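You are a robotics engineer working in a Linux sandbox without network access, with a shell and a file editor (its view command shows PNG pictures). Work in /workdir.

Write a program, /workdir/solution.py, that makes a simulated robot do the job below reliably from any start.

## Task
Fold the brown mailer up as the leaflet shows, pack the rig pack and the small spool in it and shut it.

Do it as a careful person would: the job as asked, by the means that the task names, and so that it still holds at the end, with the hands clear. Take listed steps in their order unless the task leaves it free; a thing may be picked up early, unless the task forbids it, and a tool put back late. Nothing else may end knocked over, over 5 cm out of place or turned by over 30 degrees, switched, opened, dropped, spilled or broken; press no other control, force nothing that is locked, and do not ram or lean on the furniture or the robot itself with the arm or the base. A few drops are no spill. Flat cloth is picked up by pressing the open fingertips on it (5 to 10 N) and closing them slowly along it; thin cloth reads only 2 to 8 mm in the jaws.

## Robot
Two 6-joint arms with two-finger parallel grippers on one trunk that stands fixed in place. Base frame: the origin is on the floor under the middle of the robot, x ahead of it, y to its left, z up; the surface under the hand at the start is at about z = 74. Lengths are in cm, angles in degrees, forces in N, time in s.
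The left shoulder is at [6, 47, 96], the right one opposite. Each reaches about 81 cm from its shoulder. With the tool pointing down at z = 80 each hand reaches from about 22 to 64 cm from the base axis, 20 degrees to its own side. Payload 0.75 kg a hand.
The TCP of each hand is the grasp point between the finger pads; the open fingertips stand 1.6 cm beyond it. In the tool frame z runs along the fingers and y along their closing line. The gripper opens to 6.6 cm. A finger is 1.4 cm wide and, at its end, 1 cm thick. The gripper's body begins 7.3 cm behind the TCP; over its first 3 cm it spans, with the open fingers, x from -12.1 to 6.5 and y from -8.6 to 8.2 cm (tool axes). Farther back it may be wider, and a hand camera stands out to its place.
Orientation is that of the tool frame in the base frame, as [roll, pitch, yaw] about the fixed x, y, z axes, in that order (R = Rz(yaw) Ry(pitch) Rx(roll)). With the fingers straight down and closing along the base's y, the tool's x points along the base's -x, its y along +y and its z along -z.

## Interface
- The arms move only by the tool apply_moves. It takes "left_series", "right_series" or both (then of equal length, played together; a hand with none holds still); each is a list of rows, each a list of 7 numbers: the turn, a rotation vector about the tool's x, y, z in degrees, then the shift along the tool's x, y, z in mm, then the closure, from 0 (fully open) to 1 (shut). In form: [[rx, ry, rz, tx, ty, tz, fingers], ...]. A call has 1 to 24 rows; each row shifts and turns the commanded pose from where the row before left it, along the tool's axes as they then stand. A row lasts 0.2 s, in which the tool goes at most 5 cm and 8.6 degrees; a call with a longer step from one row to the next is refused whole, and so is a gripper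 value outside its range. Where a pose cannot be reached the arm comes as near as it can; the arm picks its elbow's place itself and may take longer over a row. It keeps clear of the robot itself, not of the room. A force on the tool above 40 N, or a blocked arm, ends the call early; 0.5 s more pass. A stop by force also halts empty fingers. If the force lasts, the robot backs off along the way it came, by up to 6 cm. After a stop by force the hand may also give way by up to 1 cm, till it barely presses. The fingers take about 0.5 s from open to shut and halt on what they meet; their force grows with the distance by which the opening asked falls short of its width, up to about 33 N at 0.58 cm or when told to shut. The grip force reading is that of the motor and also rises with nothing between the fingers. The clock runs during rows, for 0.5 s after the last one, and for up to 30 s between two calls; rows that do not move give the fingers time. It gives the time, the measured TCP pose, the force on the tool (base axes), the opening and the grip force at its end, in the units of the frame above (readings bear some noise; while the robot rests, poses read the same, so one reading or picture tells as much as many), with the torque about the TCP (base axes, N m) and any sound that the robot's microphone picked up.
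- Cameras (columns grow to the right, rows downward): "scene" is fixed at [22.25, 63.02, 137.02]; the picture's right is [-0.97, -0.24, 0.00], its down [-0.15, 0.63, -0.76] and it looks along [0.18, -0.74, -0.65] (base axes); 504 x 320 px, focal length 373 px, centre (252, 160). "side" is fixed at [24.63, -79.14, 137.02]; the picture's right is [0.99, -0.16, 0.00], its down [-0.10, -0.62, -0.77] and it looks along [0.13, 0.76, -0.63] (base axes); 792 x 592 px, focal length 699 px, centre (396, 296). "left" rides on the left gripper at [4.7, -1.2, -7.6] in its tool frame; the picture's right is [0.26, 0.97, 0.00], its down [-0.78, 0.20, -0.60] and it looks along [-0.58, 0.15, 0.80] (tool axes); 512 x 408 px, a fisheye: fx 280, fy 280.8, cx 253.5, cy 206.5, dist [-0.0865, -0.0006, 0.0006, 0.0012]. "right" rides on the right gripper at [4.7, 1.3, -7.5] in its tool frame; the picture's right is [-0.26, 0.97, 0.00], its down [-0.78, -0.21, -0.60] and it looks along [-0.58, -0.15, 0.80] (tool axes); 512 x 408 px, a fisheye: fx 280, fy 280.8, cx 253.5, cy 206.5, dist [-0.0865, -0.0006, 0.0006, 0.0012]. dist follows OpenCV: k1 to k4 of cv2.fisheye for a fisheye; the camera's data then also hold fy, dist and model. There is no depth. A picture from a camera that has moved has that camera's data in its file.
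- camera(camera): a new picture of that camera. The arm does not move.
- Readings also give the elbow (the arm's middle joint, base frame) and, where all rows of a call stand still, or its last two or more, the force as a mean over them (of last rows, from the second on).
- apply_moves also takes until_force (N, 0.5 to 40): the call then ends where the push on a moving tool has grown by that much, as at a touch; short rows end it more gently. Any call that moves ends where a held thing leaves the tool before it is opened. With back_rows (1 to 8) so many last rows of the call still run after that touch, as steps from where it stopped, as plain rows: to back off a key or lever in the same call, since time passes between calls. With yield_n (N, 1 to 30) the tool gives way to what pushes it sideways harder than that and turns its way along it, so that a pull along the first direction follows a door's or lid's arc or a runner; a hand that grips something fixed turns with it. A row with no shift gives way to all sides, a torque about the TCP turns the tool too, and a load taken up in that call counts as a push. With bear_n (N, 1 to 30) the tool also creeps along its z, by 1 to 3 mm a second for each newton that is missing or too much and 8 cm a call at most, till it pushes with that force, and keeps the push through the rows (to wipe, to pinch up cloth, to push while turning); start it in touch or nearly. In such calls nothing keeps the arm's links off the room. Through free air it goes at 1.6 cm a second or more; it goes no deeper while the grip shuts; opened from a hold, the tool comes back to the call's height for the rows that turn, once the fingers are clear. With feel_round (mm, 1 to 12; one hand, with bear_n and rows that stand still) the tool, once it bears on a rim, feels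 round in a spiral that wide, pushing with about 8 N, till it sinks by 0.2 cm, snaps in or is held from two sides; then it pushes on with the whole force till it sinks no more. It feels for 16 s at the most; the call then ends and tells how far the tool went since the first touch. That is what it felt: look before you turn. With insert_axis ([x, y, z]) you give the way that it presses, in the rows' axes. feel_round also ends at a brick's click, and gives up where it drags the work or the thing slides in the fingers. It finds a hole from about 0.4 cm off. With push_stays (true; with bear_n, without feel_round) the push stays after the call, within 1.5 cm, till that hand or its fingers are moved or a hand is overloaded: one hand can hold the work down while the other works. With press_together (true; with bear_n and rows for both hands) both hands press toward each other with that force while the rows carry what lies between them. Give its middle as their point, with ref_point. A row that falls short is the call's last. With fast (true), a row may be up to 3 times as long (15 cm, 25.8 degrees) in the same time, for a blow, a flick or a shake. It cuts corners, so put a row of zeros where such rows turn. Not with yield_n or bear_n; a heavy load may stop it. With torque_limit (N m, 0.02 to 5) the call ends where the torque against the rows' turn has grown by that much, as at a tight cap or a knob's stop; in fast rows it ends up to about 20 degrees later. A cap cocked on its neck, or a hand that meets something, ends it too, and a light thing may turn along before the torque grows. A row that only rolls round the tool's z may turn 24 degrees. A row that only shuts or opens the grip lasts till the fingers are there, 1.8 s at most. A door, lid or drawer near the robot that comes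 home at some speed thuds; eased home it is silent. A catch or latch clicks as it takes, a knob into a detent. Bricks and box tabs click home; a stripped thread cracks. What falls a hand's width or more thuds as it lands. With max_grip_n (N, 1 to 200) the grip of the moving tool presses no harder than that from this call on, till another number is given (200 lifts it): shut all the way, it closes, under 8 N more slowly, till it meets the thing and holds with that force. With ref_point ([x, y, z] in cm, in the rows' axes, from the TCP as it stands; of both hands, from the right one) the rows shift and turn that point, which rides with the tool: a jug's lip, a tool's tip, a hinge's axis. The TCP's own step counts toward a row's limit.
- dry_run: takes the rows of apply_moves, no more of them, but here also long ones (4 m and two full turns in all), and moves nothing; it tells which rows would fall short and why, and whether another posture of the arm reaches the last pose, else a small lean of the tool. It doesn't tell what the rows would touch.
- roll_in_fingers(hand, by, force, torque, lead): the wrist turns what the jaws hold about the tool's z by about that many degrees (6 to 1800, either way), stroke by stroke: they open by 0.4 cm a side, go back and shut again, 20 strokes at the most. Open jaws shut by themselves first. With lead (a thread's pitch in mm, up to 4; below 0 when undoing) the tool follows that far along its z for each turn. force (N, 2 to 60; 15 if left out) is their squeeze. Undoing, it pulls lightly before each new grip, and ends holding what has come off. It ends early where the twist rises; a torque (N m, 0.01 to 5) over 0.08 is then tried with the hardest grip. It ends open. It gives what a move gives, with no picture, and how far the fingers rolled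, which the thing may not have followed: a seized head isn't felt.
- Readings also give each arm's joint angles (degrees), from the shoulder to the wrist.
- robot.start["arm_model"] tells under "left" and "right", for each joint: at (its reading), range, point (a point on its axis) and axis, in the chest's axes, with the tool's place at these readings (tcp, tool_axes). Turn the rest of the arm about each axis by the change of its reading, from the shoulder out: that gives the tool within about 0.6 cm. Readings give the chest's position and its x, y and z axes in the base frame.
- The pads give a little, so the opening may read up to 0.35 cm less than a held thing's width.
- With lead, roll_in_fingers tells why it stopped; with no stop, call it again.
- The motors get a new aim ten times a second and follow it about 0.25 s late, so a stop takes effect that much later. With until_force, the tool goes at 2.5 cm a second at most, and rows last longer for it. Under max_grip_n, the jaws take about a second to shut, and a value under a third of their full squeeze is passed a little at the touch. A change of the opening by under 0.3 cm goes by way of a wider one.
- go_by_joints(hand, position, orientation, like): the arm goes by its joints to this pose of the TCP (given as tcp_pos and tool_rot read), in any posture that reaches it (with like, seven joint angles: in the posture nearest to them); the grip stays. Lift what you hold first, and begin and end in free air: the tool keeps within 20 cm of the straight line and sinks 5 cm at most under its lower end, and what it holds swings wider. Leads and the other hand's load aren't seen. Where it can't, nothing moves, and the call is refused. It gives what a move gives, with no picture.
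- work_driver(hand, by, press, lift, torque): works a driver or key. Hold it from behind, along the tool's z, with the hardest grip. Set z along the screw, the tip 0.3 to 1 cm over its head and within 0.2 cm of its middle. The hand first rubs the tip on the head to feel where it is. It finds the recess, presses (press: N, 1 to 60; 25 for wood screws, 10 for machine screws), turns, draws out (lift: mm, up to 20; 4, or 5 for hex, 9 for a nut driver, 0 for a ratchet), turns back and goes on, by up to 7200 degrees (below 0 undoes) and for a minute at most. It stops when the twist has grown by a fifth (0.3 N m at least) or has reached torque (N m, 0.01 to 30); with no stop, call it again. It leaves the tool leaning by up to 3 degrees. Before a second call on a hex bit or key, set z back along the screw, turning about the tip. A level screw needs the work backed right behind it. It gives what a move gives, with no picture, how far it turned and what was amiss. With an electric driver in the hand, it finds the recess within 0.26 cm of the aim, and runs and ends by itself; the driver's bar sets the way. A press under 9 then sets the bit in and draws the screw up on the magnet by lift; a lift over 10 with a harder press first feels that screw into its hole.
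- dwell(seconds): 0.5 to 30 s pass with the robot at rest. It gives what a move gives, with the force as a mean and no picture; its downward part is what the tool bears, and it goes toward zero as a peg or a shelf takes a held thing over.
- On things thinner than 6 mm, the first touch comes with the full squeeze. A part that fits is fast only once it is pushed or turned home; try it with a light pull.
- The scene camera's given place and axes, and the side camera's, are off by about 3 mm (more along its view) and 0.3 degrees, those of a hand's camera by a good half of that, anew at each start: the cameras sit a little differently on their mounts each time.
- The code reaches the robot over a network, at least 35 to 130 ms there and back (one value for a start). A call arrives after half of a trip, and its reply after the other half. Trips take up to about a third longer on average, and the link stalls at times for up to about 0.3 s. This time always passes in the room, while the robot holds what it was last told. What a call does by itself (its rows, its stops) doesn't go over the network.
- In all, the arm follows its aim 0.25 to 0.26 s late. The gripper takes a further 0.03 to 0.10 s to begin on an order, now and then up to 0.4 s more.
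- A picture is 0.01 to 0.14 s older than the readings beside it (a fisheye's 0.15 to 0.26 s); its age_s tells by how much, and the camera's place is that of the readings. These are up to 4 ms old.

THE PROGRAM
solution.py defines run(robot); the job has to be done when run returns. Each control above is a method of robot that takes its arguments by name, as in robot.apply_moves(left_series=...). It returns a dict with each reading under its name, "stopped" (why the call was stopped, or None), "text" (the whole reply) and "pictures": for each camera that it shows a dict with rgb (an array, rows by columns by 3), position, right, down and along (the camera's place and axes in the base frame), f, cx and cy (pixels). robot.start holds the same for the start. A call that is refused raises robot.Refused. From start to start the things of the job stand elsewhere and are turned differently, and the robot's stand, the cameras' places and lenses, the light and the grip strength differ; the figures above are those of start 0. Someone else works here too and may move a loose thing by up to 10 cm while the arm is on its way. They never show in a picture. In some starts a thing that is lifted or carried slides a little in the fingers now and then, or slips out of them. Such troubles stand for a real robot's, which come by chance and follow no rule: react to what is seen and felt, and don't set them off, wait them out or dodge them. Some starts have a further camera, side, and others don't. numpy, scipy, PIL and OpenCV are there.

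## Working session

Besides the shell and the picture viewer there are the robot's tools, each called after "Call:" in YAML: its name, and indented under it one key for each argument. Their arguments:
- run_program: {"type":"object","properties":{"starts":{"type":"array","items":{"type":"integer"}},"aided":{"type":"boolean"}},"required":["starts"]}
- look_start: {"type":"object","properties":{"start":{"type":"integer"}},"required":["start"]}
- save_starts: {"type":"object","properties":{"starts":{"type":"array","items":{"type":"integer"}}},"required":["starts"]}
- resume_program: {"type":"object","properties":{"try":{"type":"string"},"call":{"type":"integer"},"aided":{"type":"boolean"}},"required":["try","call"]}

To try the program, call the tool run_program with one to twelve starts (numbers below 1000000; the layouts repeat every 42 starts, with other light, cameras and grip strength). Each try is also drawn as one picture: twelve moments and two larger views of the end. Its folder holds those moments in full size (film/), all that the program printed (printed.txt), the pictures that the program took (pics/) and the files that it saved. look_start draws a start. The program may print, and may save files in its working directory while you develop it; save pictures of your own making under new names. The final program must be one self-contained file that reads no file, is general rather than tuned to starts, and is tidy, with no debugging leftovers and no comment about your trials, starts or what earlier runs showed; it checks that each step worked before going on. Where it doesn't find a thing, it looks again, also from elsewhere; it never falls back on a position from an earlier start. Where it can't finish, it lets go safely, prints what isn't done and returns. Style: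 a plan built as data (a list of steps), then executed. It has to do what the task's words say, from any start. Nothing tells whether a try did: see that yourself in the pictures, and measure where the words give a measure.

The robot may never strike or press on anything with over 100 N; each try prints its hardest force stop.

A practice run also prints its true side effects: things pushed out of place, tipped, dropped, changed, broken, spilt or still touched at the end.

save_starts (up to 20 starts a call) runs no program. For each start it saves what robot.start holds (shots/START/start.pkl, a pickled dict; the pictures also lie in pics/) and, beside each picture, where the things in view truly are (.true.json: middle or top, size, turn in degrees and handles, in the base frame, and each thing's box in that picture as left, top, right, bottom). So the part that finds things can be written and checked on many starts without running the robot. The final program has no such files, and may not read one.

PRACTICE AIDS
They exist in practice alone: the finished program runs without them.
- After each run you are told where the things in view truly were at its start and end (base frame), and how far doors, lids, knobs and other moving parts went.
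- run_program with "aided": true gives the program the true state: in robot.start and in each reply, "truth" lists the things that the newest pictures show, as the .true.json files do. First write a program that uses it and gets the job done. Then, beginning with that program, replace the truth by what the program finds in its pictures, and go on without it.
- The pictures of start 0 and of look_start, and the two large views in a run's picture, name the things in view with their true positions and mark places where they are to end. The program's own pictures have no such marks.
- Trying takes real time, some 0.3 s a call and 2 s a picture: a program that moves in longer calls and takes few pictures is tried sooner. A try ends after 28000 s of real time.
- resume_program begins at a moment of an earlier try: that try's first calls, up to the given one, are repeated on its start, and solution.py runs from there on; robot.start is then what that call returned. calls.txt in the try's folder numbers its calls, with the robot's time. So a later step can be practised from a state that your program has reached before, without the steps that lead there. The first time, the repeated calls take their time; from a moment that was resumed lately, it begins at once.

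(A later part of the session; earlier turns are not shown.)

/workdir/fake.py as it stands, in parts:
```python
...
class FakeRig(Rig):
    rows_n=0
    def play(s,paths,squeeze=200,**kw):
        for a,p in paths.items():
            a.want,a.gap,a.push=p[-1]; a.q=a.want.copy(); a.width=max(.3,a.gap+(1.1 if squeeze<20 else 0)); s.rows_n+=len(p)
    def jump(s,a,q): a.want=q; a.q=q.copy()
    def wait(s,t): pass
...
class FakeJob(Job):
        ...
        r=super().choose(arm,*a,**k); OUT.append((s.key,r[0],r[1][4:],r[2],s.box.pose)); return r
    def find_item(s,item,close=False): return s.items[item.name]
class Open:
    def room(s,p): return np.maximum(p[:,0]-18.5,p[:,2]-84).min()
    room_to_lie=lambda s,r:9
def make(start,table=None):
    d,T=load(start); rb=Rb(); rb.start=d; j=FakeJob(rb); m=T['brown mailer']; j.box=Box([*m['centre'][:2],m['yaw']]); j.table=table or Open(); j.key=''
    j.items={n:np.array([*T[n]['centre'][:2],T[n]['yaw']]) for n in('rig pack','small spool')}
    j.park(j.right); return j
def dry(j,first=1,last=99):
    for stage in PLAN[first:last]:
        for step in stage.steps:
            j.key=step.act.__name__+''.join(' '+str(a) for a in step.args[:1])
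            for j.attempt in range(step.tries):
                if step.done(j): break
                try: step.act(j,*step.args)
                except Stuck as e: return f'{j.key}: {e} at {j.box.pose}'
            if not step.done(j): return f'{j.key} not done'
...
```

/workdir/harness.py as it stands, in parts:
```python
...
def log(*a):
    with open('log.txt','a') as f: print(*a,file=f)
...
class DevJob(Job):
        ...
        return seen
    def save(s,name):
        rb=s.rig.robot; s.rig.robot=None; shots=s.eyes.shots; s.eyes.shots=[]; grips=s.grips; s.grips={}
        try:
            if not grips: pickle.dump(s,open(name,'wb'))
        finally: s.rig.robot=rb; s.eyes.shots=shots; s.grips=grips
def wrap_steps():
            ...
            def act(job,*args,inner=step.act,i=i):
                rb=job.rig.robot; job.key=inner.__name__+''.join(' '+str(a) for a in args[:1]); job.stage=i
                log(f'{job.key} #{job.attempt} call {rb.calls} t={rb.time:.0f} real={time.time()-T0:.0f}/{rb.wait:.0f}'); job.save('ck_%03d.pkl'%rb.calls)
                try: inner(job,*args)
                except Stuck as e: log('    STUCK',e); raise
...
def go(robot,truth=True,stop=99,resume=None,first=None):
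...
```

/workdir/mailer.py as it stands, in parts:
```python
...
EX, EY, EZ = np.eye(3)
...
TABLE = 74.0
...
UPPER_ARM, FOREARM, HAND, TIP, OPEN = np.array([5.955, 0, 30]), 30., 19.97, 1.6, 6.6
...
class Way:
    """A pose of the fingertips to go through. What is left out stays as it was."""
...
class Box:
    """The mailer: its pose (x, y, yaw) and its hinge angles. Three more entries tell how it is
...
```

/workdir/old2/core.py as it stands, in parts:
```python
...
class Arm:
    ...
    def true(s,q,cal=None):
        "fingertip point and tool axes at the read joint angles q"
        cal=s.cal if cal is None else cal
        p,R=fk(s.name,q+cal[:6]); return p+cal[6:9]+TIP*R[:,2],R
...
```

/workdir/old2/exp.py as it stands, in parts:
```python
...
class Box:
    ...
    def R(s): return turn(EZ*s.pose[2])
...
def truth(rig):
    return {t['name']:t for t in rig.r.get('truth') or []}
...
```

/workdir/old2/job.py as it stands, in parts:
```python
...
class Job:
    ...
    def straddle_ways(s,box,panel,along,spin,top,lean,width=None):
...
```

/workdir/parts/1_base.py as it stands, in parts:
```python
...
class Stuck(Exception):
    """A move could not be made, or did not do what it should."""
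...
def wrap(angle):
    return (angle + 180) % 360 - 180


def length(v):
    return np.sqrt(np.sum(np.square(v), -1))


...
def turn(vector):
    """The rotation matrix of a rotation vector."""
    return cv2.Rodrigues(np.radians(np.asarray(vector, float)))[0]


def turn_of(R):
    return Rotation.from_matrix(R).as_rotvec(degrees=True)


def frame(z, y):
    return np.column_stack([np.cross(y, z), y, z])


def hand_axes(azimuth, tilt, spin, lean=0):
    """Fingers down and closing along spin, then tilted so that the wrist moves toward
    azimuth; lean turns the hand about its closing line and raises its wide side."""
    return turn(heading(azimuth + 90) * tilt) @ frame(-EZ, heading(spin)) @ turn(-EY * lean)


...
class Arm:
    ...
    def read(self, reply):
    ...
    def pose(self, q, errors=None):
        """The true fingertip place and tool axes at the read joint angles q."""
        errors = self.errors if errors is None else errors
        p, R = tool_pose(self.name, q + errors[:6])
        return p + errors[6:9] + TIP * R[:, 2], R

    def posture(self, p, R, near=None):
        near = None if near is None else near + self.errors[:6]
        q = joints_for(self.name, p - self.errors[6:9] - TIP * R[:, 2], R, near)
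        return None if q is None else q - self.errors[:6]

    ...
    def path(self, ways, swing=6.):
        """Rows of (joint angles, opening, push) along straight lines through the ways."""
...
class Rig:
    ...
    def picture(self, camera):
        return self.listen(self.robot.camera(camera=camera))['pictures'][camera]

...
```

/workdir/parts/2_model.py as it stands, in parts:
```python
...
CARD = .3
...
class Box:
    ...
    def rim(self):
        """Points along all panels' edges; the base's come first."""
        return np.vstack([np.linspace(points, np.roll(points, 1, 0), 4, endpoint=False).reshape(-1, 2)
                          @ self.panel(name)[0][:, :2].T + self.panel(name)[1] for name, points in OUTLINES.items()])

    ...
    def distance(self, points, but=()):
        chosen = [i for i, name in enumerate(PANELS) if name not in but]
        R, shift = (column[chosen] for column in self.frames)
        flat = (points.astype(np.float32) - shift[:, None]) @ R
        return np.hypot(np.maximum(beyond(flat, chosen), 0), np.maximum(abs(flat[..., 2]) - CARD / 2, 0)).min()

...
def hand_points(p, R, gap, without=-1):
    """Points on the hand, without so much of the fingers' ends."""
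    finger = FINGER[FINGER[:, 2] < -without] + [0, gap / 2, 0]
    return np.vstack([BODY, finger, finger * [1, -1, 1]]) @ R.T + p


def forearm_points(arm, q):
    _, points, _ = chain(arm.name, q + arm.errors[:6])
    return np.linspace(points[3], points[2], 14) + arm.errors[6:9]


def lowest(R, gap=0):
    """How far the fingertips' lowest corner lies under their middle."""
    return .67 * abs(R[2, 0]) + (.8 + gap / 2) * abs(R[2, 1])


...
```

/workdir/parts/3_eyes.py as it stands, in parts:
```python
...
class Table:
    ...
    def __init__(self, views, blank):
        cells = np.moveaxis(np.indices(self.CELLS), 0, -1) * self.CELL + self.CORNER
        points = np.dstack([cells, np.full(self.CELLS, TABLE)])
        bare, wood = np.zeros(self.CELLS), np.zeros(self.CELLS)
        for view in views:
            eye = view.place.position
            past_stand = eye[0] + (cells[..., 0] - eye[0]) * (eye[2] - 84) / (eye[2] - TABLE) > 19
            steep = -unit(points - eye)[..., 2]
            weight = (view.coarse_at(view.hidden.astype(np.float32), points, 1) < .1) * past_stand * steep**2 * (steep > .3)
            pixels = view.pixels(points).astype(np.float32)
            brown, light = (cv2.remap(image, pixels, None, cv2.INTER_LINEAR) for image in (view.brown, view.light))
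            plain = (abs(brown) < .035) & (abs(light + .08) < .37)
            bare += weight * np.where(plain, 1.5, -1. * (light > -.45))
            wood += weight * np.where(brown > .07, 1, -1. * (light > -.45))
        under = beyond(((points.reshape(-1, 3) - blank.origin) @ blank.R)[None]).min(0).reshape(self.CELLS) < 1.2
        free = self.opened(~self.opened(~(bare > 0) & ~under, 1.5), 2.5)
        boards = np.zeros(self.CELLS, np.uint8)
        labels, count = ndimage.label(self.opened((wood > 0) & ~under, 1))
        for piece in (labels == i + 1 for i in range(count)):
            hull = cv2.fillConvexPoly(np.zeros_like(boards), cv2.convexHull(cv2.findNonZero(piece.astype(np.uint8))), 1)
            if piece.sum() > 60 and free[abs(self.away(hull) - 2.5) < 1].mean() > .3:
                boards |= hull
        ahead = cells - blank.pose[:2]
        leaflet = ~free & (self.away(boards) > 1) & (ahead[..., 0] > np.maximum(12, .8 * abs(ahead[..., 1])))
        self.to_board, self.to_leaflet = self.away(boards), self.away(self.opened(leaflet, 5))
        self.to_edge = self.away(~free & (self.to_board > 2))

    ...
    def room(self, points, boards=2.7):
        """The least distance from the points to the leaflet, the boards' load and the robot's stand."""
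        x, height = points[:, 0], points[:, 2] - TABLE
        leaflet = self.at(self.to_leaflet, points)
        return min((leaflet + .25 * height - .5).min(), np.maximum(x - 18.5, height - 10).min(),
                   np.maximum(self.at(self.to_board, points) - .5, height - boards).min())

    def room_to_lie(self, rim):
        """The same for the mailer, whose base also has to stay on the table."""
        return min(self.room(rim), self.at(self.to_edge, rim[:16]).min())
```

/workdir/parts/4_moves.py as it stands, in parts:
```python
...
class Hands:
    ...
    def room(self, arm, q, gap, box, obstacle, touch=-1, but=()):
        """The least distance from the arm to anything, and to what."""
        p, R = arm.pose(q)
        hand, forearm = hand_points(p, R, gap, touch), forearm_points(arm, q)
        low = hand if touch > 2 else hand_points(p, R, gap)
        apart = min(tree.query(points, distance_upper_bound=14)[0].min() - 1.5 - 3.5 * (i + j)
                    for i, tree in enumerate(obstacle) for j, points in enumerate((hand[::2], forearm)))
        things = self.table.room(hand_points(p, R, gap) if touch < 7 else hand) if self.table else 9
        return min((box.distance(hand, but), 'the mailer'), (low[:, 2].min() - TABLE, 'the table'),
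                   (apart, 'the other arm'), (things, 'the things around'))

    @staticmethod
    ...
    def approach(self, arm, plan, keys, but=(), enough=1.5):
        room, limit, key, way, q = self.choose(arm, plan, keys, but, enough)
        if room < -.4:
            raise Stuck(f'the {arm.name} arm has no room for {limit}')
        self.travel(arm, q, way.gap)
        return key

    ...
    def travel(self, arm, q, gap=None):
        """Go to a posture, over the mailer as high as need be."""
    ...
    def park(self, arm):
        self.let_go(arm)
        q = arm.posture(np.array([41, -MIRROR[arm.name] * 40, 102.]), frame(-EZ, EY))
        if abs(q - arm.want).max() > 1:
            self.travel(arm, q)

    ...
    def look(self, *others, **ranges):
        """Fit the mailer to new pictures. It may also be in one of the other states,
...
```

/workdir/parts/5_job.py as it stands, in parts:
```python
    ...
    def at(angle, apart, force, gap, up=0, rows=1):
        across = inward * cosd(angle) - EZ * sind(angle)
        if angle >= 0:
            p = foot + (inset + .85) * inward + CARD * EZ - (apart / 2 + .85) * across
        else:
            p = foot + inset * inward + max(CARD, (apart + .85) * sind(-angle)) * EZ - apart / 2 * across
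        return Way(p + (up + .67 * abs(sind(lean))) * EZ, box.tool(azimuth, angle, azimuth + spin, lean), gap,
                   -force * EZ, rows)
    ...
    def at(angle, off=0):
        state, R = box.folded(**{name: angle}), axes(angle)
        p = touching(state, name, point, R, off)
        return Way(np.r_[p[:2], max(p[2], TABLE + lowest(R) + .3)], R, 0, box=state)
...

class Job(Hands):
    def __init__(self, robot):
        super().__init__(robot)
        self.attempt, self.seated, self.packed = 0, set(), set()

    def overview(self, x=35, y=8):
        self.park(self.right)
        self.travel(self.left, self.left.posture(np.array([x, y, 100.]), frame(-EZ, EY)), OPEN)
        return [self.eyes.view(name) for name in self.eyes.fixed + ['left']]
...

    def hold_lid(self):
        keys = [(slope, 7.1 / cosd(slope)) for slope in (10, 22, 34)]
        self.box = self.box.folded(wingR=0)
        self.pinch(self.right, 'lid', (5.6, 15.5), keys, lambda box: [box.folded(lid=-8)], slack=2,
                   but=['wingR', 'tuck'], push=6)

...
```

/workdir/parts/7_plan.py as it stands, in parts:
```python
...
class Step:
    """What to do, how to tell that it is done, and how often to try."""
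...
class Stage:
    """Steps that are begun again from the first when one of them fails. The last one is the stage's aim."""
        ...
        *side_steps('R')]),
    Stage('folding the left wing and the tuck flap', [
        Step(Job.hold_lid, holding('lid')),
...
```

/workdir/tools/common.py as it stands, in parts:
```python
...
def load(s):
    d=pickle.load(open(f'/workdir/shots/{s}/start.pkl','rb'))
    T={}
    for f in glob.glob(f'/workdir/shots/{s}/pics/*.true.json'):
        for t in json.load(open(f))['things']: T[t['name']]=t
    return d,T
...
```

View /workdir/view/t.png

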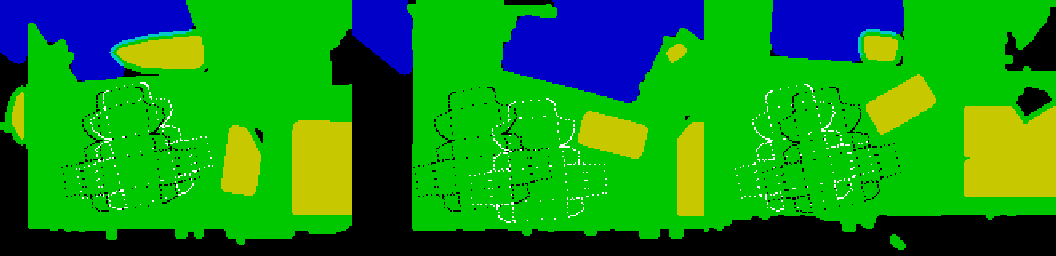

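```bash
cd /workdir; python3 - <<'EOF'
p='parts/3_eyes.py'; s=open(p).read()
s=s.replace("if piece.sum() > 60 and free[","if piece.sum() > 60 and cells[piece][:, 0].mean() < 65 and free[")
s=s.replace('''        """The least distance from the points to the leaflet, the boards' load and the robot's stand."""
        x, height = points[:, 0], points[:, 2] - TABLE
        leaflet = self.at(self.to_leaflet, points)
        return min((leaflet + .25 * height - .5).min(), np.maximum(x - 18.5, height - 10).min(),
                   np.maximum(self.at(self.to_board, points) - .5, height - boards).min())
''','''        """The least distance from the points to the leaflet and to what lies on the boards."""
        height = points[:, 2] - TABLE
        return min((self.at(self.to_leaflet, points) + .25 * height - .5).min(),
                   np.maximum(self.at(self.to_board, points) - .5, height - boards).min())
''')
s=s.replace("return min(self.room(rim), self.at(self.to_edge, rim[:16]).min())","return min(self.room(rim), off_stand(rim), self.at(self.to_edge, rim[:16]).min())")
open(p,'w').write(s)
p='parts/2_model.py'; s=open(p).read()
s=s.replace('''def lowest(R, gap=0):''','''def off_stand(points):
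    """How far the points keep from the robot's own stand."""
    return np.maximum(points[:, 0] - 18, points[:, 2] - 83.7).min()


def lowest(R, gap=0):''')
open(p,'w').write(s)
p='parts/4_moves.py'; s=open(p).read()
s=s.replace('''        hand, forearm = hand_points(p, R, gap, touch), forearm_points(arm, q)
        low = hand if touch > 2 else hand_points(p, R, gap)
''','''        hand, whole, forearm = hand_points(p, R, gap, touch), hand_points(p, R, gap), forearm_points(arm, q)
        as_read = hand_points(*arm.pose(q, np.zeros(12)), gap) if off_stand(whole) < 4 else whole
''')
s=s.replace('''        things = self.table.room(hand_points(p, R, gap) if touch < 7 else hand) if self.table else 9
        return min((box.distance(hand, but), 'the mailer'), (low[:, 2].min() - TABLE, 'the table'),
                   (apart, 'the other arm'), (things, 'the things around'))
''','''        return min((box.distance(hand, but), 'the mailer'), (apart, 'the other arm'),
                   ((hand if touch > 2 else whole)[:, 2].min() - TABLE, 'the table'),
                   (min(off_stand(whole), off_stand(as_read)), 'the stand'),
                   (self.table.room(hand if 'boards' in but else whole) if self.table else 9, 'the things around'))
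''')
open(p,'w').write(s)
p='parts/5_job.py'; s=open(p).read()
s=s.replace('''    def hold_lid(self):''','''    def pack_ways(self, item, place, grasp_spin, spin, lean):
        """Pick an item up from above and lay it in the mailer, with the jaws across the mailer's width."""
        box, R0 = self.box, hand_axes(0, 0, grasp_spin, lean)
        swing, tips = wrap(box.pose[2] + spin - grasp_spin), lowest(R0) + .2
        R1 = turn(EZ * swing) @ R0
        ahead = lambda R: R[:, 2] * [1, 1, 0] / -R[2, 2] * (THICK / 2 - tips)
        p0, p1 = place[:3] + ahead(R0) + (tips - THICK / 2) * EZ, box.at(item.slot, 0, CARD + .2 + tips) + ahead(R1)
        above = p1 + 7 * (EZ - .5 * R1[:, 2]) / (1 - .5 * R1[2, 2])
        lifted = np.r_[p0[:2], p0[2] + 3.5]
        carry = [Way(np.r_[(lifted + (above - lifted) * part)[:2], min(above[2], lifted[2] + 9 * part)],
                     turn(EZ * swing * part) @ R0, touch=-1) for part in np.arange(1, 7) / 6]
        return ([Way(p0 - 8 * R0[:, 2], R0, OPEN), Way(p0, step=1.5)],
                [Way(lifted, gap=item.width, step=1.5)] + carry + [Way(p1, step=1.5, touch=-1)],
                [Way(gap=item.width + .7, rows=3), Way(above), Way(above + 5 * EZ)])

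    def pack(self, item):
        arm = self.right
        self.park(self.left)
        place = self.find_item(item)
        for _ in range(3):
            spins = range(0, 360, 20) if item.round else (place[3], place[3] + 180)
            keys = product(spins, (270, 90), (0, 10, -10, 18, -18, 25, -25, 32, -32, 40))
            key = self.approach(arm, lambda *key: self.pack_ways(item, place, *key), keys, ['boards', 'base'])
            before, place = place, self.find_item(item, place)
            if length(place[:2] - before[:2]) < 1.5:
                break
        else:
            raise Stuck(f'the {item.name} does not stay in its place')
        key = (key[0] if item.round else key[0] + wrap(2 * (place[3] - key[0])) / 2, *key[1:])
        down, _, _ = self.pack_ways(item, place, *key)
        self.go(arm, *down, free=True)
        self.go(arm, Way(gap=0, rows=4))
        if abs(arm.width - item.width) > .6:
            raise Stuck(f'the hand missed the {item.name}')
        _, carry, leave = self.pack_ways(item, place, *key)
        self.go(arm, *[replace(way, gap=0) for way in carry[:-1]])
        self.look()
        _, carry, leave = self.pack_ways(item, place, *key)
        self.go(arm, *carry[-2:])
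        self.go(arm, *leave)
        self.packed.add(item.name)

    def hold_lid(self):''')
s=s.replace('''class Job(Hands):''','''THICK = 1.7


@dataclass
class Item:
    name: str
    width: float
    round: bool
    slot: float     # its place along the mailer


PACK, SPOOL = Item('rig pack', 5., False, -3.5), Item('small spool', 5.4, True, 3.4)


class Job(Hands):''')
open(p,'w').write(s)
p='parts/7_plan.py'; s=open(p).read()
s=s.replace('''    Stage('folding the left wing''','''    *[Stage('packing the ' + item.name, [Step(Job.pack, lambda job, name=item.name: name in job.packed, (item,))], 4)
      for item in (PACK, SPOOL)],
    Stage('folding the left wing''')
open(p,'w').write(s)
p='harness.py'; s=open(p).read()
s=s.replace("''.join(' '+str(a) for a in args[:1])","''.join(' '+str(getattr(a,'name',a)) for a in args[:1])")
s=s.replace('''    def save(s,name):''','''    def find_item(s,item,near=None):
        rb=s.rig.robot; rb.pics=[]
        if near is None: s.travel(s.right,s.right.posture(np.array([38,-18,96.]),frame(-EZ,EY)),OPEN)
        for c in s.eyes.fixed+['right']: s.rig.picture(c)
        t=rb.truth[item.name]; place=np.array([*t['centre'],t['yaw']]); log('    item',place)
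        pickle.dump(dict(arms=copy.deepcopy(s.rig.arms),pics=rb.pics,truth=rb.truth,box=(s.box.pose,s.box.angles),near=near,item=item.name,cameras={n:(c.errors.copy(),c.table,c.table_share) for n,c in s.eyes.cameras.items()}),open('item_%03d.pkl'%rb.calls,'wb'))
        return place
    def save(s,name):''')
open(p,'w').write(s)
p='fake.py'; s=open(p).read()
s=s.replace("''.join(' '+str(a) for a in step.args[:1])","''.join(' '+str(getattr(a,'name',a)) for a in step.args[:1])")
s=s.replace("[*T[n]['centre'][:2],T[n]['yaw']]","[*T[n]['centre'],T[n]['yaw']]").replace("def find_item(s,item,close=False): return s.items[item.name]","def find_item(s,item,near=None): s.rig.holding=item.width; return s.items[item.name]")
s=s.replace("a.width=max(.3,a.gap+(1.1 if squeeze<20 else 0))","a.width=max(s.holding or .3,a.gap+(1.1 if squeeze<20 else 0)); s.holding=s.holding if a.gap>0 else 0").replace("rows_n=0","rows_n=holding=0")
s=s.replace("def room(s,p): return np.maximum(p[:,0]-18.5,p[:,2]-84).min()","def room(s,p): return 9")
open(p,'w').write(s)
EOF
./build.sh; OMP_NUM_THREADS=1 python3 fake.py 13 2>&1 | grep -E "^[^a-z]|pack|crease|Error|:|None" | tail
```

```text
None 28.815450191497803 1406
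crease_front 1.4 joints (15, 90) [ 36.  19. -82.]
crease_front 0.9 stand (0,) [ 36.  19. -82.]
pack rig pack -0.0 mailer ((82.0), 270, 25) [ 31.  11. -90.]
pack small spool 0.3 mailer (160, 270, 10) [ 31.  11. -90.]
```

```bash
cd /workdir; cat > solution.py <<'EOF'
import sys; sys.path.insert(0,'/workdir')
from harness import *
def run(robot):
    go(robot)
EOF
cat > last.sh <<'EOF'
#!/bin/bash
# last.sh [start] [from-line-pattern]: log of the newest try
d=$(ls -d /workdir/runs/*_start${1:-*} | tail -1); echo $d; sed -n "/${2:-.}/,\$p" $d/log.txt | sed 's/\[ */[/; s/  */ /g' | awk '/^[a-zA-Z]/{printf "\n%s",$0;next}{printf " ;%s",$0}' | cut -c1-${3:-420}; echo
EOF
```

```text
(no output)
```

Call:
run_program:
  starts: [13,2]
  aided: true

```text
start 13: the program ran to its end; ended at 313 s after 251 calls; force stops 0; side effects: post board was pushed out of place; picture: runs/074_start13/film.png
truly, at the start (base frame, cm): brown mailer middle [37.4, 14.4, 74.1], turned -76.0 degrees; rig pack middle [43.8, -16.5, 75.7], turned -98.0 degrees; brown mailer inside top [37.7, 14.5, 74.3], turned -76.0 degrees; small spool middle [34.6, -15.1, 75.7], turned -98.0 degrees; order board middle [39.3, -15.8, 74.4], turned -98.0 degrees; brown mailer right inner wall middle [41.8, -3.2, 74.1], turned to -0.0 degrees (shut 90.0, open 0.0); brown mailer right wall top middle [41.0, -0.2, 74.1], turned to -0.0 degrees (shut 90.0, open 0.0); brown mailer right front ear middle [32.3, 2.0, 74.1], turned to -0.0 degrees (shut 90.0, open 0.0); brown mailer right outer wall middle [40.2, 3.0, 74.1], turned to -0.0 degrees (shut 90.0, open 0.0); brown mailer right back ear middle [47.7, 5.9, 74.1], turned to 0.0 degrees (shut 90.0, open 0.0); brown mailer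 front wall middle [29.6, 12.4, 74.1], turned to 0.0 degrees (shut 90.0, open 0.0); brown mailer left front ear middle [27.1, 22.8, 74.1], turned to -0.0 degrees (shut 90.0, open 0.0); brown mailer left outer wall middle [34.5, 25.8, 74.1], turned to -0.0 degrees (shut 90.0, open 0.0); brown mailer back wall middle [45.2, 16.3, 74.1], turned to -0.0 degrees (shut 90.0, open 0.0); yellow beaded hook middle [27.7, -35.8, 75.6], turned -82.0 degrees; brown mailer left wall top middle [33.7, 28.9, 74.1], turned to -0.0 degrees (shut 90.0, open 0.0)
truly, at the end (base frame, cm): brown mailer middle [37.4, 5.0, 74.2], turned -92.0 degrees; rig pack middle [43.4, -21.1, 75.7], turned -91.0 degrees; brown mailer inside top [37.8, 5.0, 74.3], turned -92.0 degrees; small spool middle [34.4, -20.7, 75.7], turned -93.0 degrees; red beaded hook middle [45.9, -36.2, 75.6], turned -76.0 degrees; blue beaded hook middle [36.2, -37.6, 75.6], turned -96.0 degrees; red rig braid middle [45.8, -46.9, 75.0]; blue rig braid middle [37.0, -47.8, 75.0]; rig parts board middle [37.0, -47.5, 74.7], turned -90.0 degrees; yellow beaded hook middle [27.7, -35.8, 75.6], turned -82.0 degrees; yellow rig braid middle [29.0, -46.3, 75.0]; red lead weight middle [46.0, -55.7, 75.7], turned -95.0 degrees; blue lead weight middle [37.0, -57.2, 75.7], turned -80.0 degrees; yellow lead weight middle [29.6, -54.7, 75.7], turned -104.0 degrees; brown mailer left inner wall middle [37.9, 23.1, 74.2], turned to 0.0 degrees (shut 90.0, open 0.0); order board middle [39.0, -21.3, 74.4], turned -92.0 degrees
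truly, parts that move: brown mailer right inner wall turns from 90 (shut) to 0 (open) degrees: -0 at the start, -0 to -0 on the way, -0 at the end; brown mailer right wall top turns from 90 (shut) to 0 (open) degrees: -0 at the start, -0 to 0.2 on the way, 0.2 at the end; brown mailer right front ear turns from 90 (shut) to 0 (open) degrees: -0 at the start, -0 to 0.2 on the way, 0.2 at the end; brown mailer right outer wall turns from 90 (shut) to 0 (open) degrees: -0 at the start, -0 to 0.2 on the way, 0 at the end; brown mailer right back ear turns from 90 (shut) to 0 (open) degrees: 0 at the start, 0 to 0.3 on the way, 0.3 at the end; brown mailer front wall turns from 90 (shut) to 0 (open) degrees: 0 at the start, 0 to 0.3 on the way, 0.3 at the end; brown mailer left front ear turns from 90 (shut) to 0 (open) degrees: -0 at the start, -0 to 0.3 on the way, 0.3 at the end; brown mailer left outer wall turns from 90 (shut) to 0 (open) degrees: -0 at the start, -0 to 0.2 on the way, 0 at the end
FAILED raising an ear as a handle

start 2: the program ran to its end; ended at 358 s after 291 calls; force stops 0; side effects: none; picture: runs/074_start2/film.png
truly, at the start (base frame, cm): brown mailer middle [32.1, 1.8, 74.1], turned -85.0 degrees; rig pack middle [48.4, -17.0, 75.7], turned -14.0 degrees; brown mailer inside top [32.5, 1.8, 74.3], turned -85.0 degrees; small spool middle [46.1, -26.0, 75.7], turned -14.0 degrees; brown mailer left outer wall middle [31.1, 13.5, 74.1], turned to -0.0 degrees (shut 90.0, open 0.0); brown mailer left back ear middle [39.1, 13.2, 74.1], turned to 0.0 degrees (shut 90.0, open 0.0); brown mailer left wall top middle [30.8, 16.7, 74.1], turned to -0.0 degrees (shut 90.0, open 0.0); brown mailer back wall middle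 [40.2, 2.5, 74.1], turned to -0.0 degrees (shut 90.0, open 0.0); brown mailer left front ear middle [23.3, 11.8, 74.1], turned to -0.0 degrees (shut 90.0, open 0.0); brown mailer left inner wall middle [30.6, 19.8, 74.1], turned to -0.0 degrees (shut 90.0, open 0.0); brown mailer front wall middle [24.1, 1.1, 74.1], turned to 0.0 degrees (shut 90.0, open 0.0); brown mailer left lid wing middle [47.2, 12.9, 74.1], turned to 0.0 degrees (shut 90.0, open 0.0); brown mailer lid middle [48.0, 3.1, 74.1], turned to -0.0 degrees (shut 90.0, open 0.0); brown mailer right back ear middle [40.9, -8.2, 74.1], turned to 0.0 degrees (shut 90.0, open 0.0); brown mailer right outer wall middle [33.1, -9.9, 74.1], turned to -0.0 degrees (shut 90.0, open 0.0); brown mailer right front ear middle [25.2, -9.6, 74.1], turned to -0.0 degrees (shut 90.0, open 0.0)
truly, at the end (base frame, cm): brown mailer middle [35.8, 7.7, 74.2], turned -95.0 degrees; rig pack middle [48.4, -17.0, 75.7], turned -14.0 degrees; brown mailer inside top [36.2, 7.7, 74.3], turned -95.0 degrees; small spool middle [46.1, -26.0, 75.7], turned -14.0 degrees; red beaded hook middle [45.9, -46.2, 75.6], turned -76.0 degrees; blue beaded hook middle [36.2, -47.6, 75.6], turned -96.0 degrees; yellow beaded hook middle [27.7, -45.8, 75.6], turned -82.0 degrees; brown mailer left inner wall middle [37.5, 25.8, 74.2], turned to 0.1 degrees (shut 90.0, open 0.0); brown mailer left wall top middle [37.2, 22.6, 74.2], turned to -0.1 degrees (shut 90.0, open 0.0); red rig braid middle [45.8, -56.9, 75.0]; blue rig braid middle [37.1, -57.8, 75.0]; rig parts board middle [37.0, -57.5, 74.7], turned -90.0 degrees; yellow rig braid middle [29.1, -56.3, 75.0]; order board middle [47.3, -21.3, 74.4], turned -14.0 degrees; brown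 mailer left outer wall middle [36.9, 19.4, 74.2], turned to 0.1 degrees (shut 90.0, open 0.0); brown mailer left back ear middle [44.7, 17.7, 74.2], turned to 0.1 degrees (shut 90.0, open 0.0)
truly, parts that move: brown mailer left outer wall turns from 90 (shut) to 0 (open) degrees: -0 at the start, -0 to 0.2 on the way, 0.1 at the end; brown mailer left back ear turns from 90 (shut) to 0 (open) degrees: 0 at the start, 0 to 1.1 on the way, 0.1 at the end; brown mailer left wall top turns from 90 (shut) to 0 (open) degrees: -0 at the start, -0.1 to 0.3 on the way, -0.1 at the end; brown mailer back wall turns from 90 (shut) to 0 (open) degrees: -0 at the start, -0 to 0.1 on the way, 0 at the end; brown mailer left front ear turns from 90 (shut) to 0 (open) degrees: -0 at the start, -0 to 0.3 on the way, 0.3 at the end; brown mailer left inner wall turns from 90 (shut) to 0 (open) degrees: -0 at the start, -0 to 0.2 on the way, 0.1 at the end; brown mailer front wall turns from 90 (shut) to 0 (open) degrees: 0 at the start, 0 to 0.4 on the way, 0.4 at the end; brown mailer left lid wing turns from 90 (shut) to 0 (open) degrees: 0 at the start, 0 to 0.2 on the way, 0.2 at the end
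FAILED raising an ear as a handle
```

```bash
cd /workdir; ./last.sh 13 "^drag\|^ratchet"; ./last.sh 2 "^drag"
```

```text
/workdir/runs/074_start13

ratchet back_earL #0 call 30 t=67 real=70/50 ; l (180, 0) 1.5 joints ; @32 [37.4 14.4 -76. ] | [0.1 0.3 0.3]  ; @38 [37.9 12.9 -76. ] | [0.1 0.3 0.4] 
ratchet back_earL #1 call 40 t=81 real=85/64 ; l (180, 0) 1.5 joints ; @42 [37.9 12.9 -76. ] | [0.1 0.3 0.4]  ; @48 [38.5 11. -76. ] | [ 0.2 0.3 -0.2] 
ratchet back_earL #2 call 50 t=92 real=100/78 ; l (180, 15) 1.5 joints ; @52 [38.5 11. -76. ] | [ 0.2 0.3 -0.2]  ; @58 [38.9 9.7 -77. ] | [0.1 0.3 0.4] 
ratchet back_earL #3 call 60 t=103 real=116/92 ; l (180, 15) 1.5 joints ; @62 [38.9 9.7 -77. ] | [0.2 0.3 0.4]  ; @68 [39.1 8.9 -77. ] | [ 0.1 0.3 -0.3] 
ratchet back_earL #4 call 70 t=114 real=132/106 ; l (180, 15) 1.5 joints ; @72 [39.1 8.9 -77. ] | [ 0.1 0.3 -0.3]  ; @78 [39.2 7.8 -78. ] beL=4 | [0.2 0.3 0.2] 
ratchet back_earL #5 call 80 t=125 real=148/120 ; l (180, 15) 1.3 joints ; @82 [39.2 7.8 -78. ] | [0.2 0.3 0.2]  ; @88 [39.6 6.3 -79. ] beL=16 | [ 0.1 0.3 -0.2] 
drag #0 call 90 t=136 real=167/138 ; l (-5, 180) 1.5 joints ; @92 [39.6 6.3 -79. ] | [ 0.1 0.3 -0.2]  ; @96 [37.4 12.2 -84. ] | [0.1 0.3 0.1] 
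drag #1 call 98 t=145 real=182/151 ; l (-5, 180) 1.5 joints ; @100 [37.4 12.2 -84. ] | [0.1 0.3 0.1]  ; @104 [36.6 15.2 -86. ] | [0.1 0.4 0.5] 
ratchet back_earL #0 call 106 t=152 real=195/163 ; l (180, 0) 1.5 joints ; @108 [36.6 15.2 -86. ] | [0.1 0.3 0.5]  ; @114 [36.8 13.6 -86. ] | [0.2 0.3 0.4] 
ratchet back_earL #1 call 116 t=163 real=212/179 ; l (180, 0) 1.5 joints ; @118 [36.8 13.6 -86. ] | [0.2 0.3 0.4]  ; @124 [37. 11.7 -86. ] | [0.2 0.3 0.4] 
ratchet back_earL #2 call 126 t=174 real=230/195 ; l (180, 0) 1.5 joints ; @128 [37. 11.7 -86. ] | [0.1 0.3 0.4]  ; @134 [37.4 9.6 -86. ] | [0.1 0.3 0.2] 
ratchet back_earL #3 call 136 t=185 real=247/210 ; l (180, 15) 1.5 joints ; @138 [37.4 9.6 -86. ] | [0.1 0.3 0.3]  ; @144 [37.7 7.8 -86. ] | [ 0.2 0.3 -0.2] 
ratchet back_earL #4 call 146 t=197 real=262/224 ; l (180, 15) 1.5 joints ; @148 [37.7 7.8 -86. ] | [ 0.2 0.3 -0.2]  ; @154 [37.9 6.5 -86. ] | [ 0.1 0.3 -0.3] 
ratchet back_earL #5 call 156 t=208 real=282/242 ; l (180, 15) 1.1 joints ; @158 [37.9 6.5 -86. ] | [ 0.1 0.3 -0.3]  ; @164 [38. 5.1 -87. ] beL=22 | [ 0.2 0.3 -0.3] 
drag #0 call 166 t=219 real=300/258 ; l (-5, 180) 1.5 joints ; @168 [38. 5.1 -87. ] | [ 0.2 0.3 -0.3]  ; @172 [37.3 9.5 -89. ] | [ 0.1 0.5 -0.4] 
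drag #1 call 174 t=227 real=314/272 ; l (-5, 180) 1.5 joints ; @176 [37.3 9.5 -89. ] | [ 0.1 0.3 -0.4]  ; @180 [36.8 13. -91. ] | LOST 
drag #2 call 182 t=236 real=329/286 ; l (-1, 180) 1.5 joints ; @184 [36.8 13. -91. ] | [0.1 0.3 0.4]  ; @188 [36.7 15.4 -92. ] | [0.1 0.4 0.3] 
ratchet back_earL #0 call 190 t=244 real=345/301 ; l (180, 0) 1.5 joints ; @192 [36.7 15.4 -92. ] | [0.1 0.4 0.2]  ; @198 [36.7 13.4 -92. ] | [ 0.1 0.3 -0.1] 
ratchet back_earL #1 call 200 t=254 real=365/320 ; l (180, 0) 1.5 joints ; @202 [36.7 13.4 -92. ] | [ 0.1 0.3 -0. ]  ; @208 [36.8 11.5 -92. ] | [0.1 0.4 0.1] 
ratchet back_earL #2 call 210 t=265 real=386/339 ; l (180, 15) 1.5 joints ; @212 [36.8 11.5 -92. ] | [0.1 0.3 0.1]  ; @218 [37. 9.9 -92. ] | [0.1 0.3 0.1] 
ratchet back_earL #3 call 220 t=276 real=404/355 ; l (180, 15) 1.5 joints ; @222 [37. 9.9 -92. ] | [0.1 0.3 0.1]  ; @228 [37. 8.1 -92. ] | [0.1 0.3 0.3] 
ratchet back_earL #4 call 230 t=287 real=423/373 ; l (180, 15) 1.5 joints ; @232 [37. 8.1 -92. ] | [0.1 0.3 0.3]  ; @238 [37.1 6.6 -92. ] beL=25 | [0.1 0.3 0.4] 
ratchet back_earL #5 call 240 t=299 real=440/388 ; l (180, 15) 1.4 joints ; @242 [37.1 6.6 -92. ] | [0.1 0.3 0.4]  ; @248 [37.4 5. -92. ] | [0.1 0.3 0.3] 
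FAILED raising an ear as a handle
end call 250 t=309 real=456/403

/workdir/runs/074_start2

drag #0 call 30 t=72 real=77/55 ; l (3, 180) 1.5 joints ; @32 [32.1 1.8 -85. ] | [ 0.2 -0.2 -0. ]  ; @36 [33.3 6.6 -88. ] | LOST 
drag #1 call 38 t=82 real=90/67 ; l (-1, 180) 1.5 joints ; @40 [33.3 6.6 -88. ] | [ 0.1 -0.1 0.3]  ; @44 [34. 12.3 -92. ] | [0.2 0.2 0.5] 
drag #2 call 46 t=90 real=103/79 ; l (-1, 180) 1.5 joints ; @48 [34. 12.3 -92. ] | [ 0.1 -0.1 0.4]  ; @52 [34.5 15.2 -93. ] | LOST 
drag #3 call 54 t=98 real=114/90 ; l (3, 180) 1.5 joints ; @56 [34.5 15.2 -93. ] | [ 0.1 -0.1 -0.2]  ; @60 [35. 15.7 -93. ] | [0.2 0. 0.9] 
ratchet back_earL #0 call 62 t=105 real=126/101 ; l (180, 0) 1.5 joints ; @64 [35. 15.7 -93. ] | [ 0.1 -0.1 -0.2]  ; @70 [35.1 14.3 -93. ] | [ 0.2 -0.1 -0.1] 
ratchet back_earL #1 call 72 t=116 real=142/115 ; l (180, 0) 1.5 joints ; @74 [35.1 14.3 -93. ] | [ 0.2 -0.1 -0.1]  ; @80 [35.2 13.1 -93. ] | [ 0.2 -0.1 -0.3] 
ratchet back_earL #2 call 82 t=128 real=158/130 ; l (180, 0) 1.5 joints ; @84 [35.2 13.1 -93. ] | [ 0.2 -0.1 -0.4]  ; @90 [35.4 11.4 -94. ] | [ 0.2 -0.1 0.1] 
ratchet back_earL #3 call 92 t=139 real=177/147 ; l (180, 0) 1.5 joints ; @94 [35.4 11.4 -94. ] | [ 0.2 -0.2 0.1]  ; @100 [35.5 10.2 -94. ] | [ 0.1 -0.1 0.2] 
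ratchet back_earL #4 call 102 t=150 real=195/163 ; l (180, 0) 1.5 joints ; @104 [35.5 10.2 -94. ] | [ 0.1 -0.1 0.1]  ; @110 [35.4 8.9 -94. ] | [ 0.2 -0.1 0.2] 
ratchet back_earL #5 call 112 t=161 real=212/179 ; l (180, 15) 1.5 joints ; @114 [35.4 8.9 -94. ] | [ 0.1 -0.1 0.3]  ; @120 [35.6 7.2 -94. ] | [ 0.1 -0.2 -0.1] 
drag #0 call 122 t=172 real=231/196 ; l (-5, 180) 1.5 joints ; @124 [35.6 7.2 -94. ] | [ 0.1 -0.2 -0.1]  ; @128 [34.6 14.1 -95. ] | LOST 
drag #1 call 130 t=181 real=246/210 ; l (3, 180) 1.5 joints ; @132 [34.6 14.1 -95. ] | [ 0.1 -0.1 -0.3]  ; @136 [35.2 15.3 -95. ] | LOST 
drag #2 call 138 t=189 real=259/222 ; l (3, 180) 1.5 joints ; @140 [35.2 15.3 -95. ] | [ 0.1 -0.1 -0.3]  ; @144 [35.7 16.1 -95. ] | [0.2 0. 1.1] 
ratchet back_earL #0 call 146 t=196 real=270/233 ; l (180, 0) 1.5 joints ; @148 [35.7 16.1 -95. ] | [ 0.1 -0.1 0. ]  ; @154 [35.7 14.7 -95. ] | [ 0.1 -0.1 -0.4] 
ratchet back_earL #1 call 156 t=207 real=291/252 ; l (180, 0) 1.5 joints ; @158 [35.7 14.7 -95. ] | [ 0.1 -0.1 -0.4]  ; @164 [35.7 13.5 -95. ] | [ 0.1 -0.1 0.1] 
ratchet back_earL #2 call 166 t=219 real=308/267 ; l (180, 0) 1.5 joints ; @168 [35.7 13.5 -95. ] | [ 0.1 -0.1 0.1]  ; @174 [35.7 11.9 -96. ] | [ 0.1 -0.1 0.1] 
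ratchet back_earL #3 call 176 t=230 real=328/285 ; l (180, 0) 1.5 joints ; @178 [35.7 11.9 -96. ] | [ 0.1 -0.1 0.1]  ; @184 [35.7 10.5 -96. ] | [ 0.1 -0.1 0.3] 
ratchet back_earL #4 call 186 t=241 real=348/304 ; l (180, 0) 1.5 joints ; @188 [35.7 10.5 -96. ] | [ 0.1 -0.1 0.2]  ; @194 [35.7 9.2 -96. ] | [ 0.1 -0.2 0.2] 
ratchet back_earL #5 call 196 t=252 real=368/323 ; l (180, 15) 1.5 joints ; @198 [35.7 9.2 -96. ] | [ 0.1 -0.2 0.2]  ; @204 [35.8 7.7 -96. ] | [ 0.1 -0.1 0.2] 
drag #0 call 206 t=264 real=390/343 ; l (-5, 180) 1.5 joints ; @208 [35.8 7.7 -96. ] | [ 0.2 -0.1 0.2]  ; @212 [34.8 14.8 -95. ] | LOST 
drag #1 call 214 t=272 real=405/358 ; l (3, 180) 1.5 joints ; @216 [34.8 14.8 -95. ] | [ 0.1 -0.1 -0.2]  ; @220 [35.1 15.7 -95. ] | LOST 
drag #2 call 222 t=280 real=420/371 ; l (3, 180) 1.5 joints ; @224 [35.1 15.7 -95. ] | [ 0.1 -0.1 -0.3]  ; @228 [35.3 16.1 -95. ] | LOST 
ratchet back_earL #0 call 230 t=286 real=432/382 ; l (180, 0) 1.5 joints ; @232 [35.3 16.1 -95. ] | [ 0.1 -0.1 -0.4]  ; @238 [35.4 14.7 -95. ] | [ 0.2 -0.1 -0.2] 
ratchet back_earL #1 call 240 t=298 real=450/399 ; l (180, 0) 1.5 joints ; @242 [35.4 14.7 -95. ] | [ 0.2 -0.2 -0.1]  ; @248 [35.6 13.4 -95. ] | [ 0.1 -0.1 0.2] 
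ratchet back_earL #2 call 250 t=309 real=469/417 ; l (180, 0) 1.5 joints ; @252 [35.6 13.4 -95. ] | [ 0.1 -0.1 0.2]  ; @258 [35.7 11.7 -95. ] | [ 0.1 -0.1 -0.2] 
ratchet back_earL #3 call 260 t=320 real=497/443 ; l (180, 0) 1.5 joints ; @262 [35.7 11.7 -95. ] | [ 0.1 -0.1 -0.2]  ; @268 [35.7 10.4 -95. ] | [ 0.1 -0.1 0.3] 
ratchet back_earL #4 call 270 t=331 real=522/467 ; l (180, 0) 1.5 joints ; @272 [35.7 10.4 -95. ] | [ 0.1 -0.1 0.3]  ; @278 [35.8 8.9 -95. ] | [ 0.1 -0.1 -0.1] 
ratchet back_earL #5 call 280 t=342 real=545/488 ; l (180, 15) 1.5 joints ; @282 [35.8 8.9 -95. ] | [ 0.1 -0.1 -0.1]  ; @288 [35.8 7.7 -95. ] | [ 0.1 -0.1 -0.3] 
FAILED raising an ear as a handle
end call 290 t=353 real=561/503
```

```bash
cd /workdir; grep -v '^\.\.\.\.' runs/056_start13/printed.txt | sed -n 4,14p | cut -c1-130; grep -n "def line" -A16 old/core.py | cut -c1-200; grep -n "def go" -A3 old/core.py | cut -c1-200;  grep -n "def play" -A8 old/core.py | cut -c1-220
```

```text
up 53 [-0.2 -0.1  0.1] w4.5/9 [-8 -5 20] bearL=52 [ 37.4  14.5 -76. ] 
left 56 [ 0.2 -0.   0. ] w6.5/0 [ 1  0 -2] bearL=22 [ 37.8  13.3 -77. ] 
  choice (7.6, 180, 41, 0) False (np.float64(2.1), 'joints')
up 64 [-0.3 -0.1 -0.2] w4.3/0 [-8 -3 16] bearL=80 [ 37.8  13.4 -76. ] 
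left 66 [ 0.  -0.2 -0. ] w6.6/0 [ 0  0 -2] bearL=38 [ 38.1  12.8 -77. ] 
  choice (7.6, 180, 41, 0) False (np.float64(1.6), 'joints')
up 74 [-0.4 -0.1 -0. ] w4.2/0 [-10  -5  17] bearL=92 [ 38.1  13.  -77. ] 
left 77 [ 0.1 -0.1  0.1] w6.6/0 [ 0 -1 -1] bearL=45 [ 38.4  12.1 -77. ] 
  choice (0, 0, 41, 0) False (np.float64(3.3), 'joints')
up 88 [ 0.  -0.8 -0.2] w4.5/0 [-2 -8 17]  [ 38.   11.9 -77. ] 
left 91 [ 0.  -0.1  0.1] w6.6/0 [ 0  0 -2]  [ 38.8  12.  -77. ] 
112:    def line(s,a,ways,step=3.,ang=6.):
113-        "joint rows through the fingertip poses ways"
114-        p,R=a.goal; g=a.grip; q=a.want; F=a.push; out=[]
115-        for w in ways:
116-            if not isinstance(w,dict): w=dict(zip(('p','R','grip','step'),w))
117-            get=lambda k,d:d if w.get(k) is None else w[k]
118-            p1,R1,g1,F1=np.asarray(get('p',p),float),get('R',R),get('grip',g),np.asarray(get('push',F),float)
119-            v=rv(R.T@R1); n=int(max(get('rows',1),np.ceil(np.linalg.norm(p1-p)/get('step',step)-1e-6),np.ceil(np.linalg.norm(v)/ang-1e-6)))
120-            for i in range(1,n+1):
121-                q=a.solve(p+(p1-p)*i/n,R@turn(v*i/n),q)
122-                if q is None: raise RuntimeError(f'{a.name} out of reach {p+(p1-p)*i/n}')
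123-                out.append((q,g1,F+(F1-F)*i/n))
124-            p,R,g,F=p1,R1,g1,F1
125-        return out
126-    def play(s,paths,free=False,**kw):
127-        n=max(len(p) for p in paths.values())
128-        paths={a:p+[p[-1]]*(n-len(p)) for a,p in paths.items()}
73:    def goal(s): return s.true(s.want)
74-    @property
75-    def now(s): return s.true(s.q)
76-    def lag(s,q,d):
--
161:    def go(s,a,*ways,step=3.,ang=6.,free=False,**kw):
162-        return s.play({a:s.line(a,ways,step,ang)},free,**kw)
163-    def pic(s,cam):
164-        c=s.robot.camera(camera=cam); s.calls+=1; s.r['truth']=c.get('truth')
126:    def play(s,paths,free=False,**kw):
127-        n=max(len(p) for p in paths.values())
128-        paths={a:p+[p[-1]]*(n-len(p)) for a,p in paths.items()}
129-        cmds={a:a.commands(p) for a,p in paths.items()}
130-        rows={a:[] for a in paths}; marks=[]; aim={a:a.aim for a in paths}
131-        for i in range(n):
132-            to={a:fk(a.name,cmds[a][i][0]) for a in paths}
133-            k=int(np.ceil(max([1e-3]+[max(np.linalg.norm(to[a][0]-aim[a][0])/4.9,np.linalg.norm(rv(aim[a][1].T@to[a][1]))/8.5) for a in paths])))
134-            for j in range(k):
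```

```bash
cd /workdir; cat > /tmp/c1.py <<'EOF'
import sys,pickle; sys.path[:0]=['/workdir/old','/workdir']
import numpy as np
import job as O, mailer as N
np.set_printoptions(precision=2,suppress=True,linewidth=170)
old,_=pickle.load(open('/workdir/ck/s13.pkl','rb')); print('old cal',old.L.cal, getattr(old.L,'edge',None))
A=sum(O.Job.straddle_ways(None,O.Box([37.4,14.4,-76]),'bearL',7.6,180,41,0,5.3),[]); B=sum(N.straddle_ways(N.Box([37.4,14.4,-76]),'back_earL',7.6,180,0,41,-2.5,5.3),[])
print(max(abs(a['p']-b.p).max() for a,b in zip(A,B)),max(abs(a['R']-b.R).max() for a,b in zip(A,B)),max(abs(6.6*(1-a['grip'])-b.gap) for a,b in zip(A,B)),max(abs(a['push']-b.push).max() for a,b in zip(A,B)))
import harness
j=pickle.load(open('/workdir/runs/074_start13/ck_030.pkl','rb')); print('new cal',j.left.errors,j.left.extra_lag)
for b in B[2:3]+B[12:13]:
    q=j.left.posture(b.p,b.R); p,R=old.L.true(q); print(p-b.p,N.turn_of(R@b.R.T))
EOF
python3 /tmp/c1.py; grep -v '^\.\.\.\.' runs/056_start13/printed.txt | sed -n 1,4p | cut -c1-150; sed -n 33,38p runs/074_start13/calls.txt;  sed -n 32,38p runs/056_start13/calls.txt
```

```text
old cal [ 1.48 -0.06  0.24 -4.95 -2.06 -2.91 -0.56 -0.48 -0.06  0.01  0.14  0.04] [[-0.12 -0.09 -0.05 -0.58 -0.04 -0.06]
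 [-0.03  0.05  0.02  0.29  0.02  0.21]]
0.0 4.017202949524727e-17 0.0 0.0
new cal [ 1.2  0.1 -0.1 -5.1 -1.9 -2.8 -0.7 -0.3 -0.1  0.1  0.1  0. ] [[0. 0. 0. 0. 0. 0.]
 [0. 0. 0. 0. 0. 0.]]
[-0.  -0.4  0.1] [-0.1  0.  -0.4]
[-0.  -0.4  0.1] [-0.1  0.2 -0.4]
CHECKPOINT s13 call 29
[ 1.48 -0.06  0.24 -4.95 -2.06 -2.91 -0.56 -0.48 -0.06  0.01  0.14  0.04] [-0.33 -0.38  0.3   0.83  0.51 -7.54  0.31 -0.21 -0.02  0.07  0.07  0.05]
  choice (7.6, 180, 41, 0) False (np.float64(2.7), 'joints')
up 53 [-0.2 -0.1  0.1] w4.5/9 [-8 -5 20] bearL=52 [ 37.4  14.5 -76. ] 
33 73.1 s camera
34 73.3 s camera
35 75.1 s apply_moves
36 76.4 s apply_moves
37 81.0 s apply_moves
38 81.1 s camera
32 40.0 s camera
33 43.8 s apply_moves
34 48.3 s apply_moves
35 49.9 s apply_moves
36 50.9 s apply_moves
37 53.4 s apply_moves
38 56.2 s apply_moves
```

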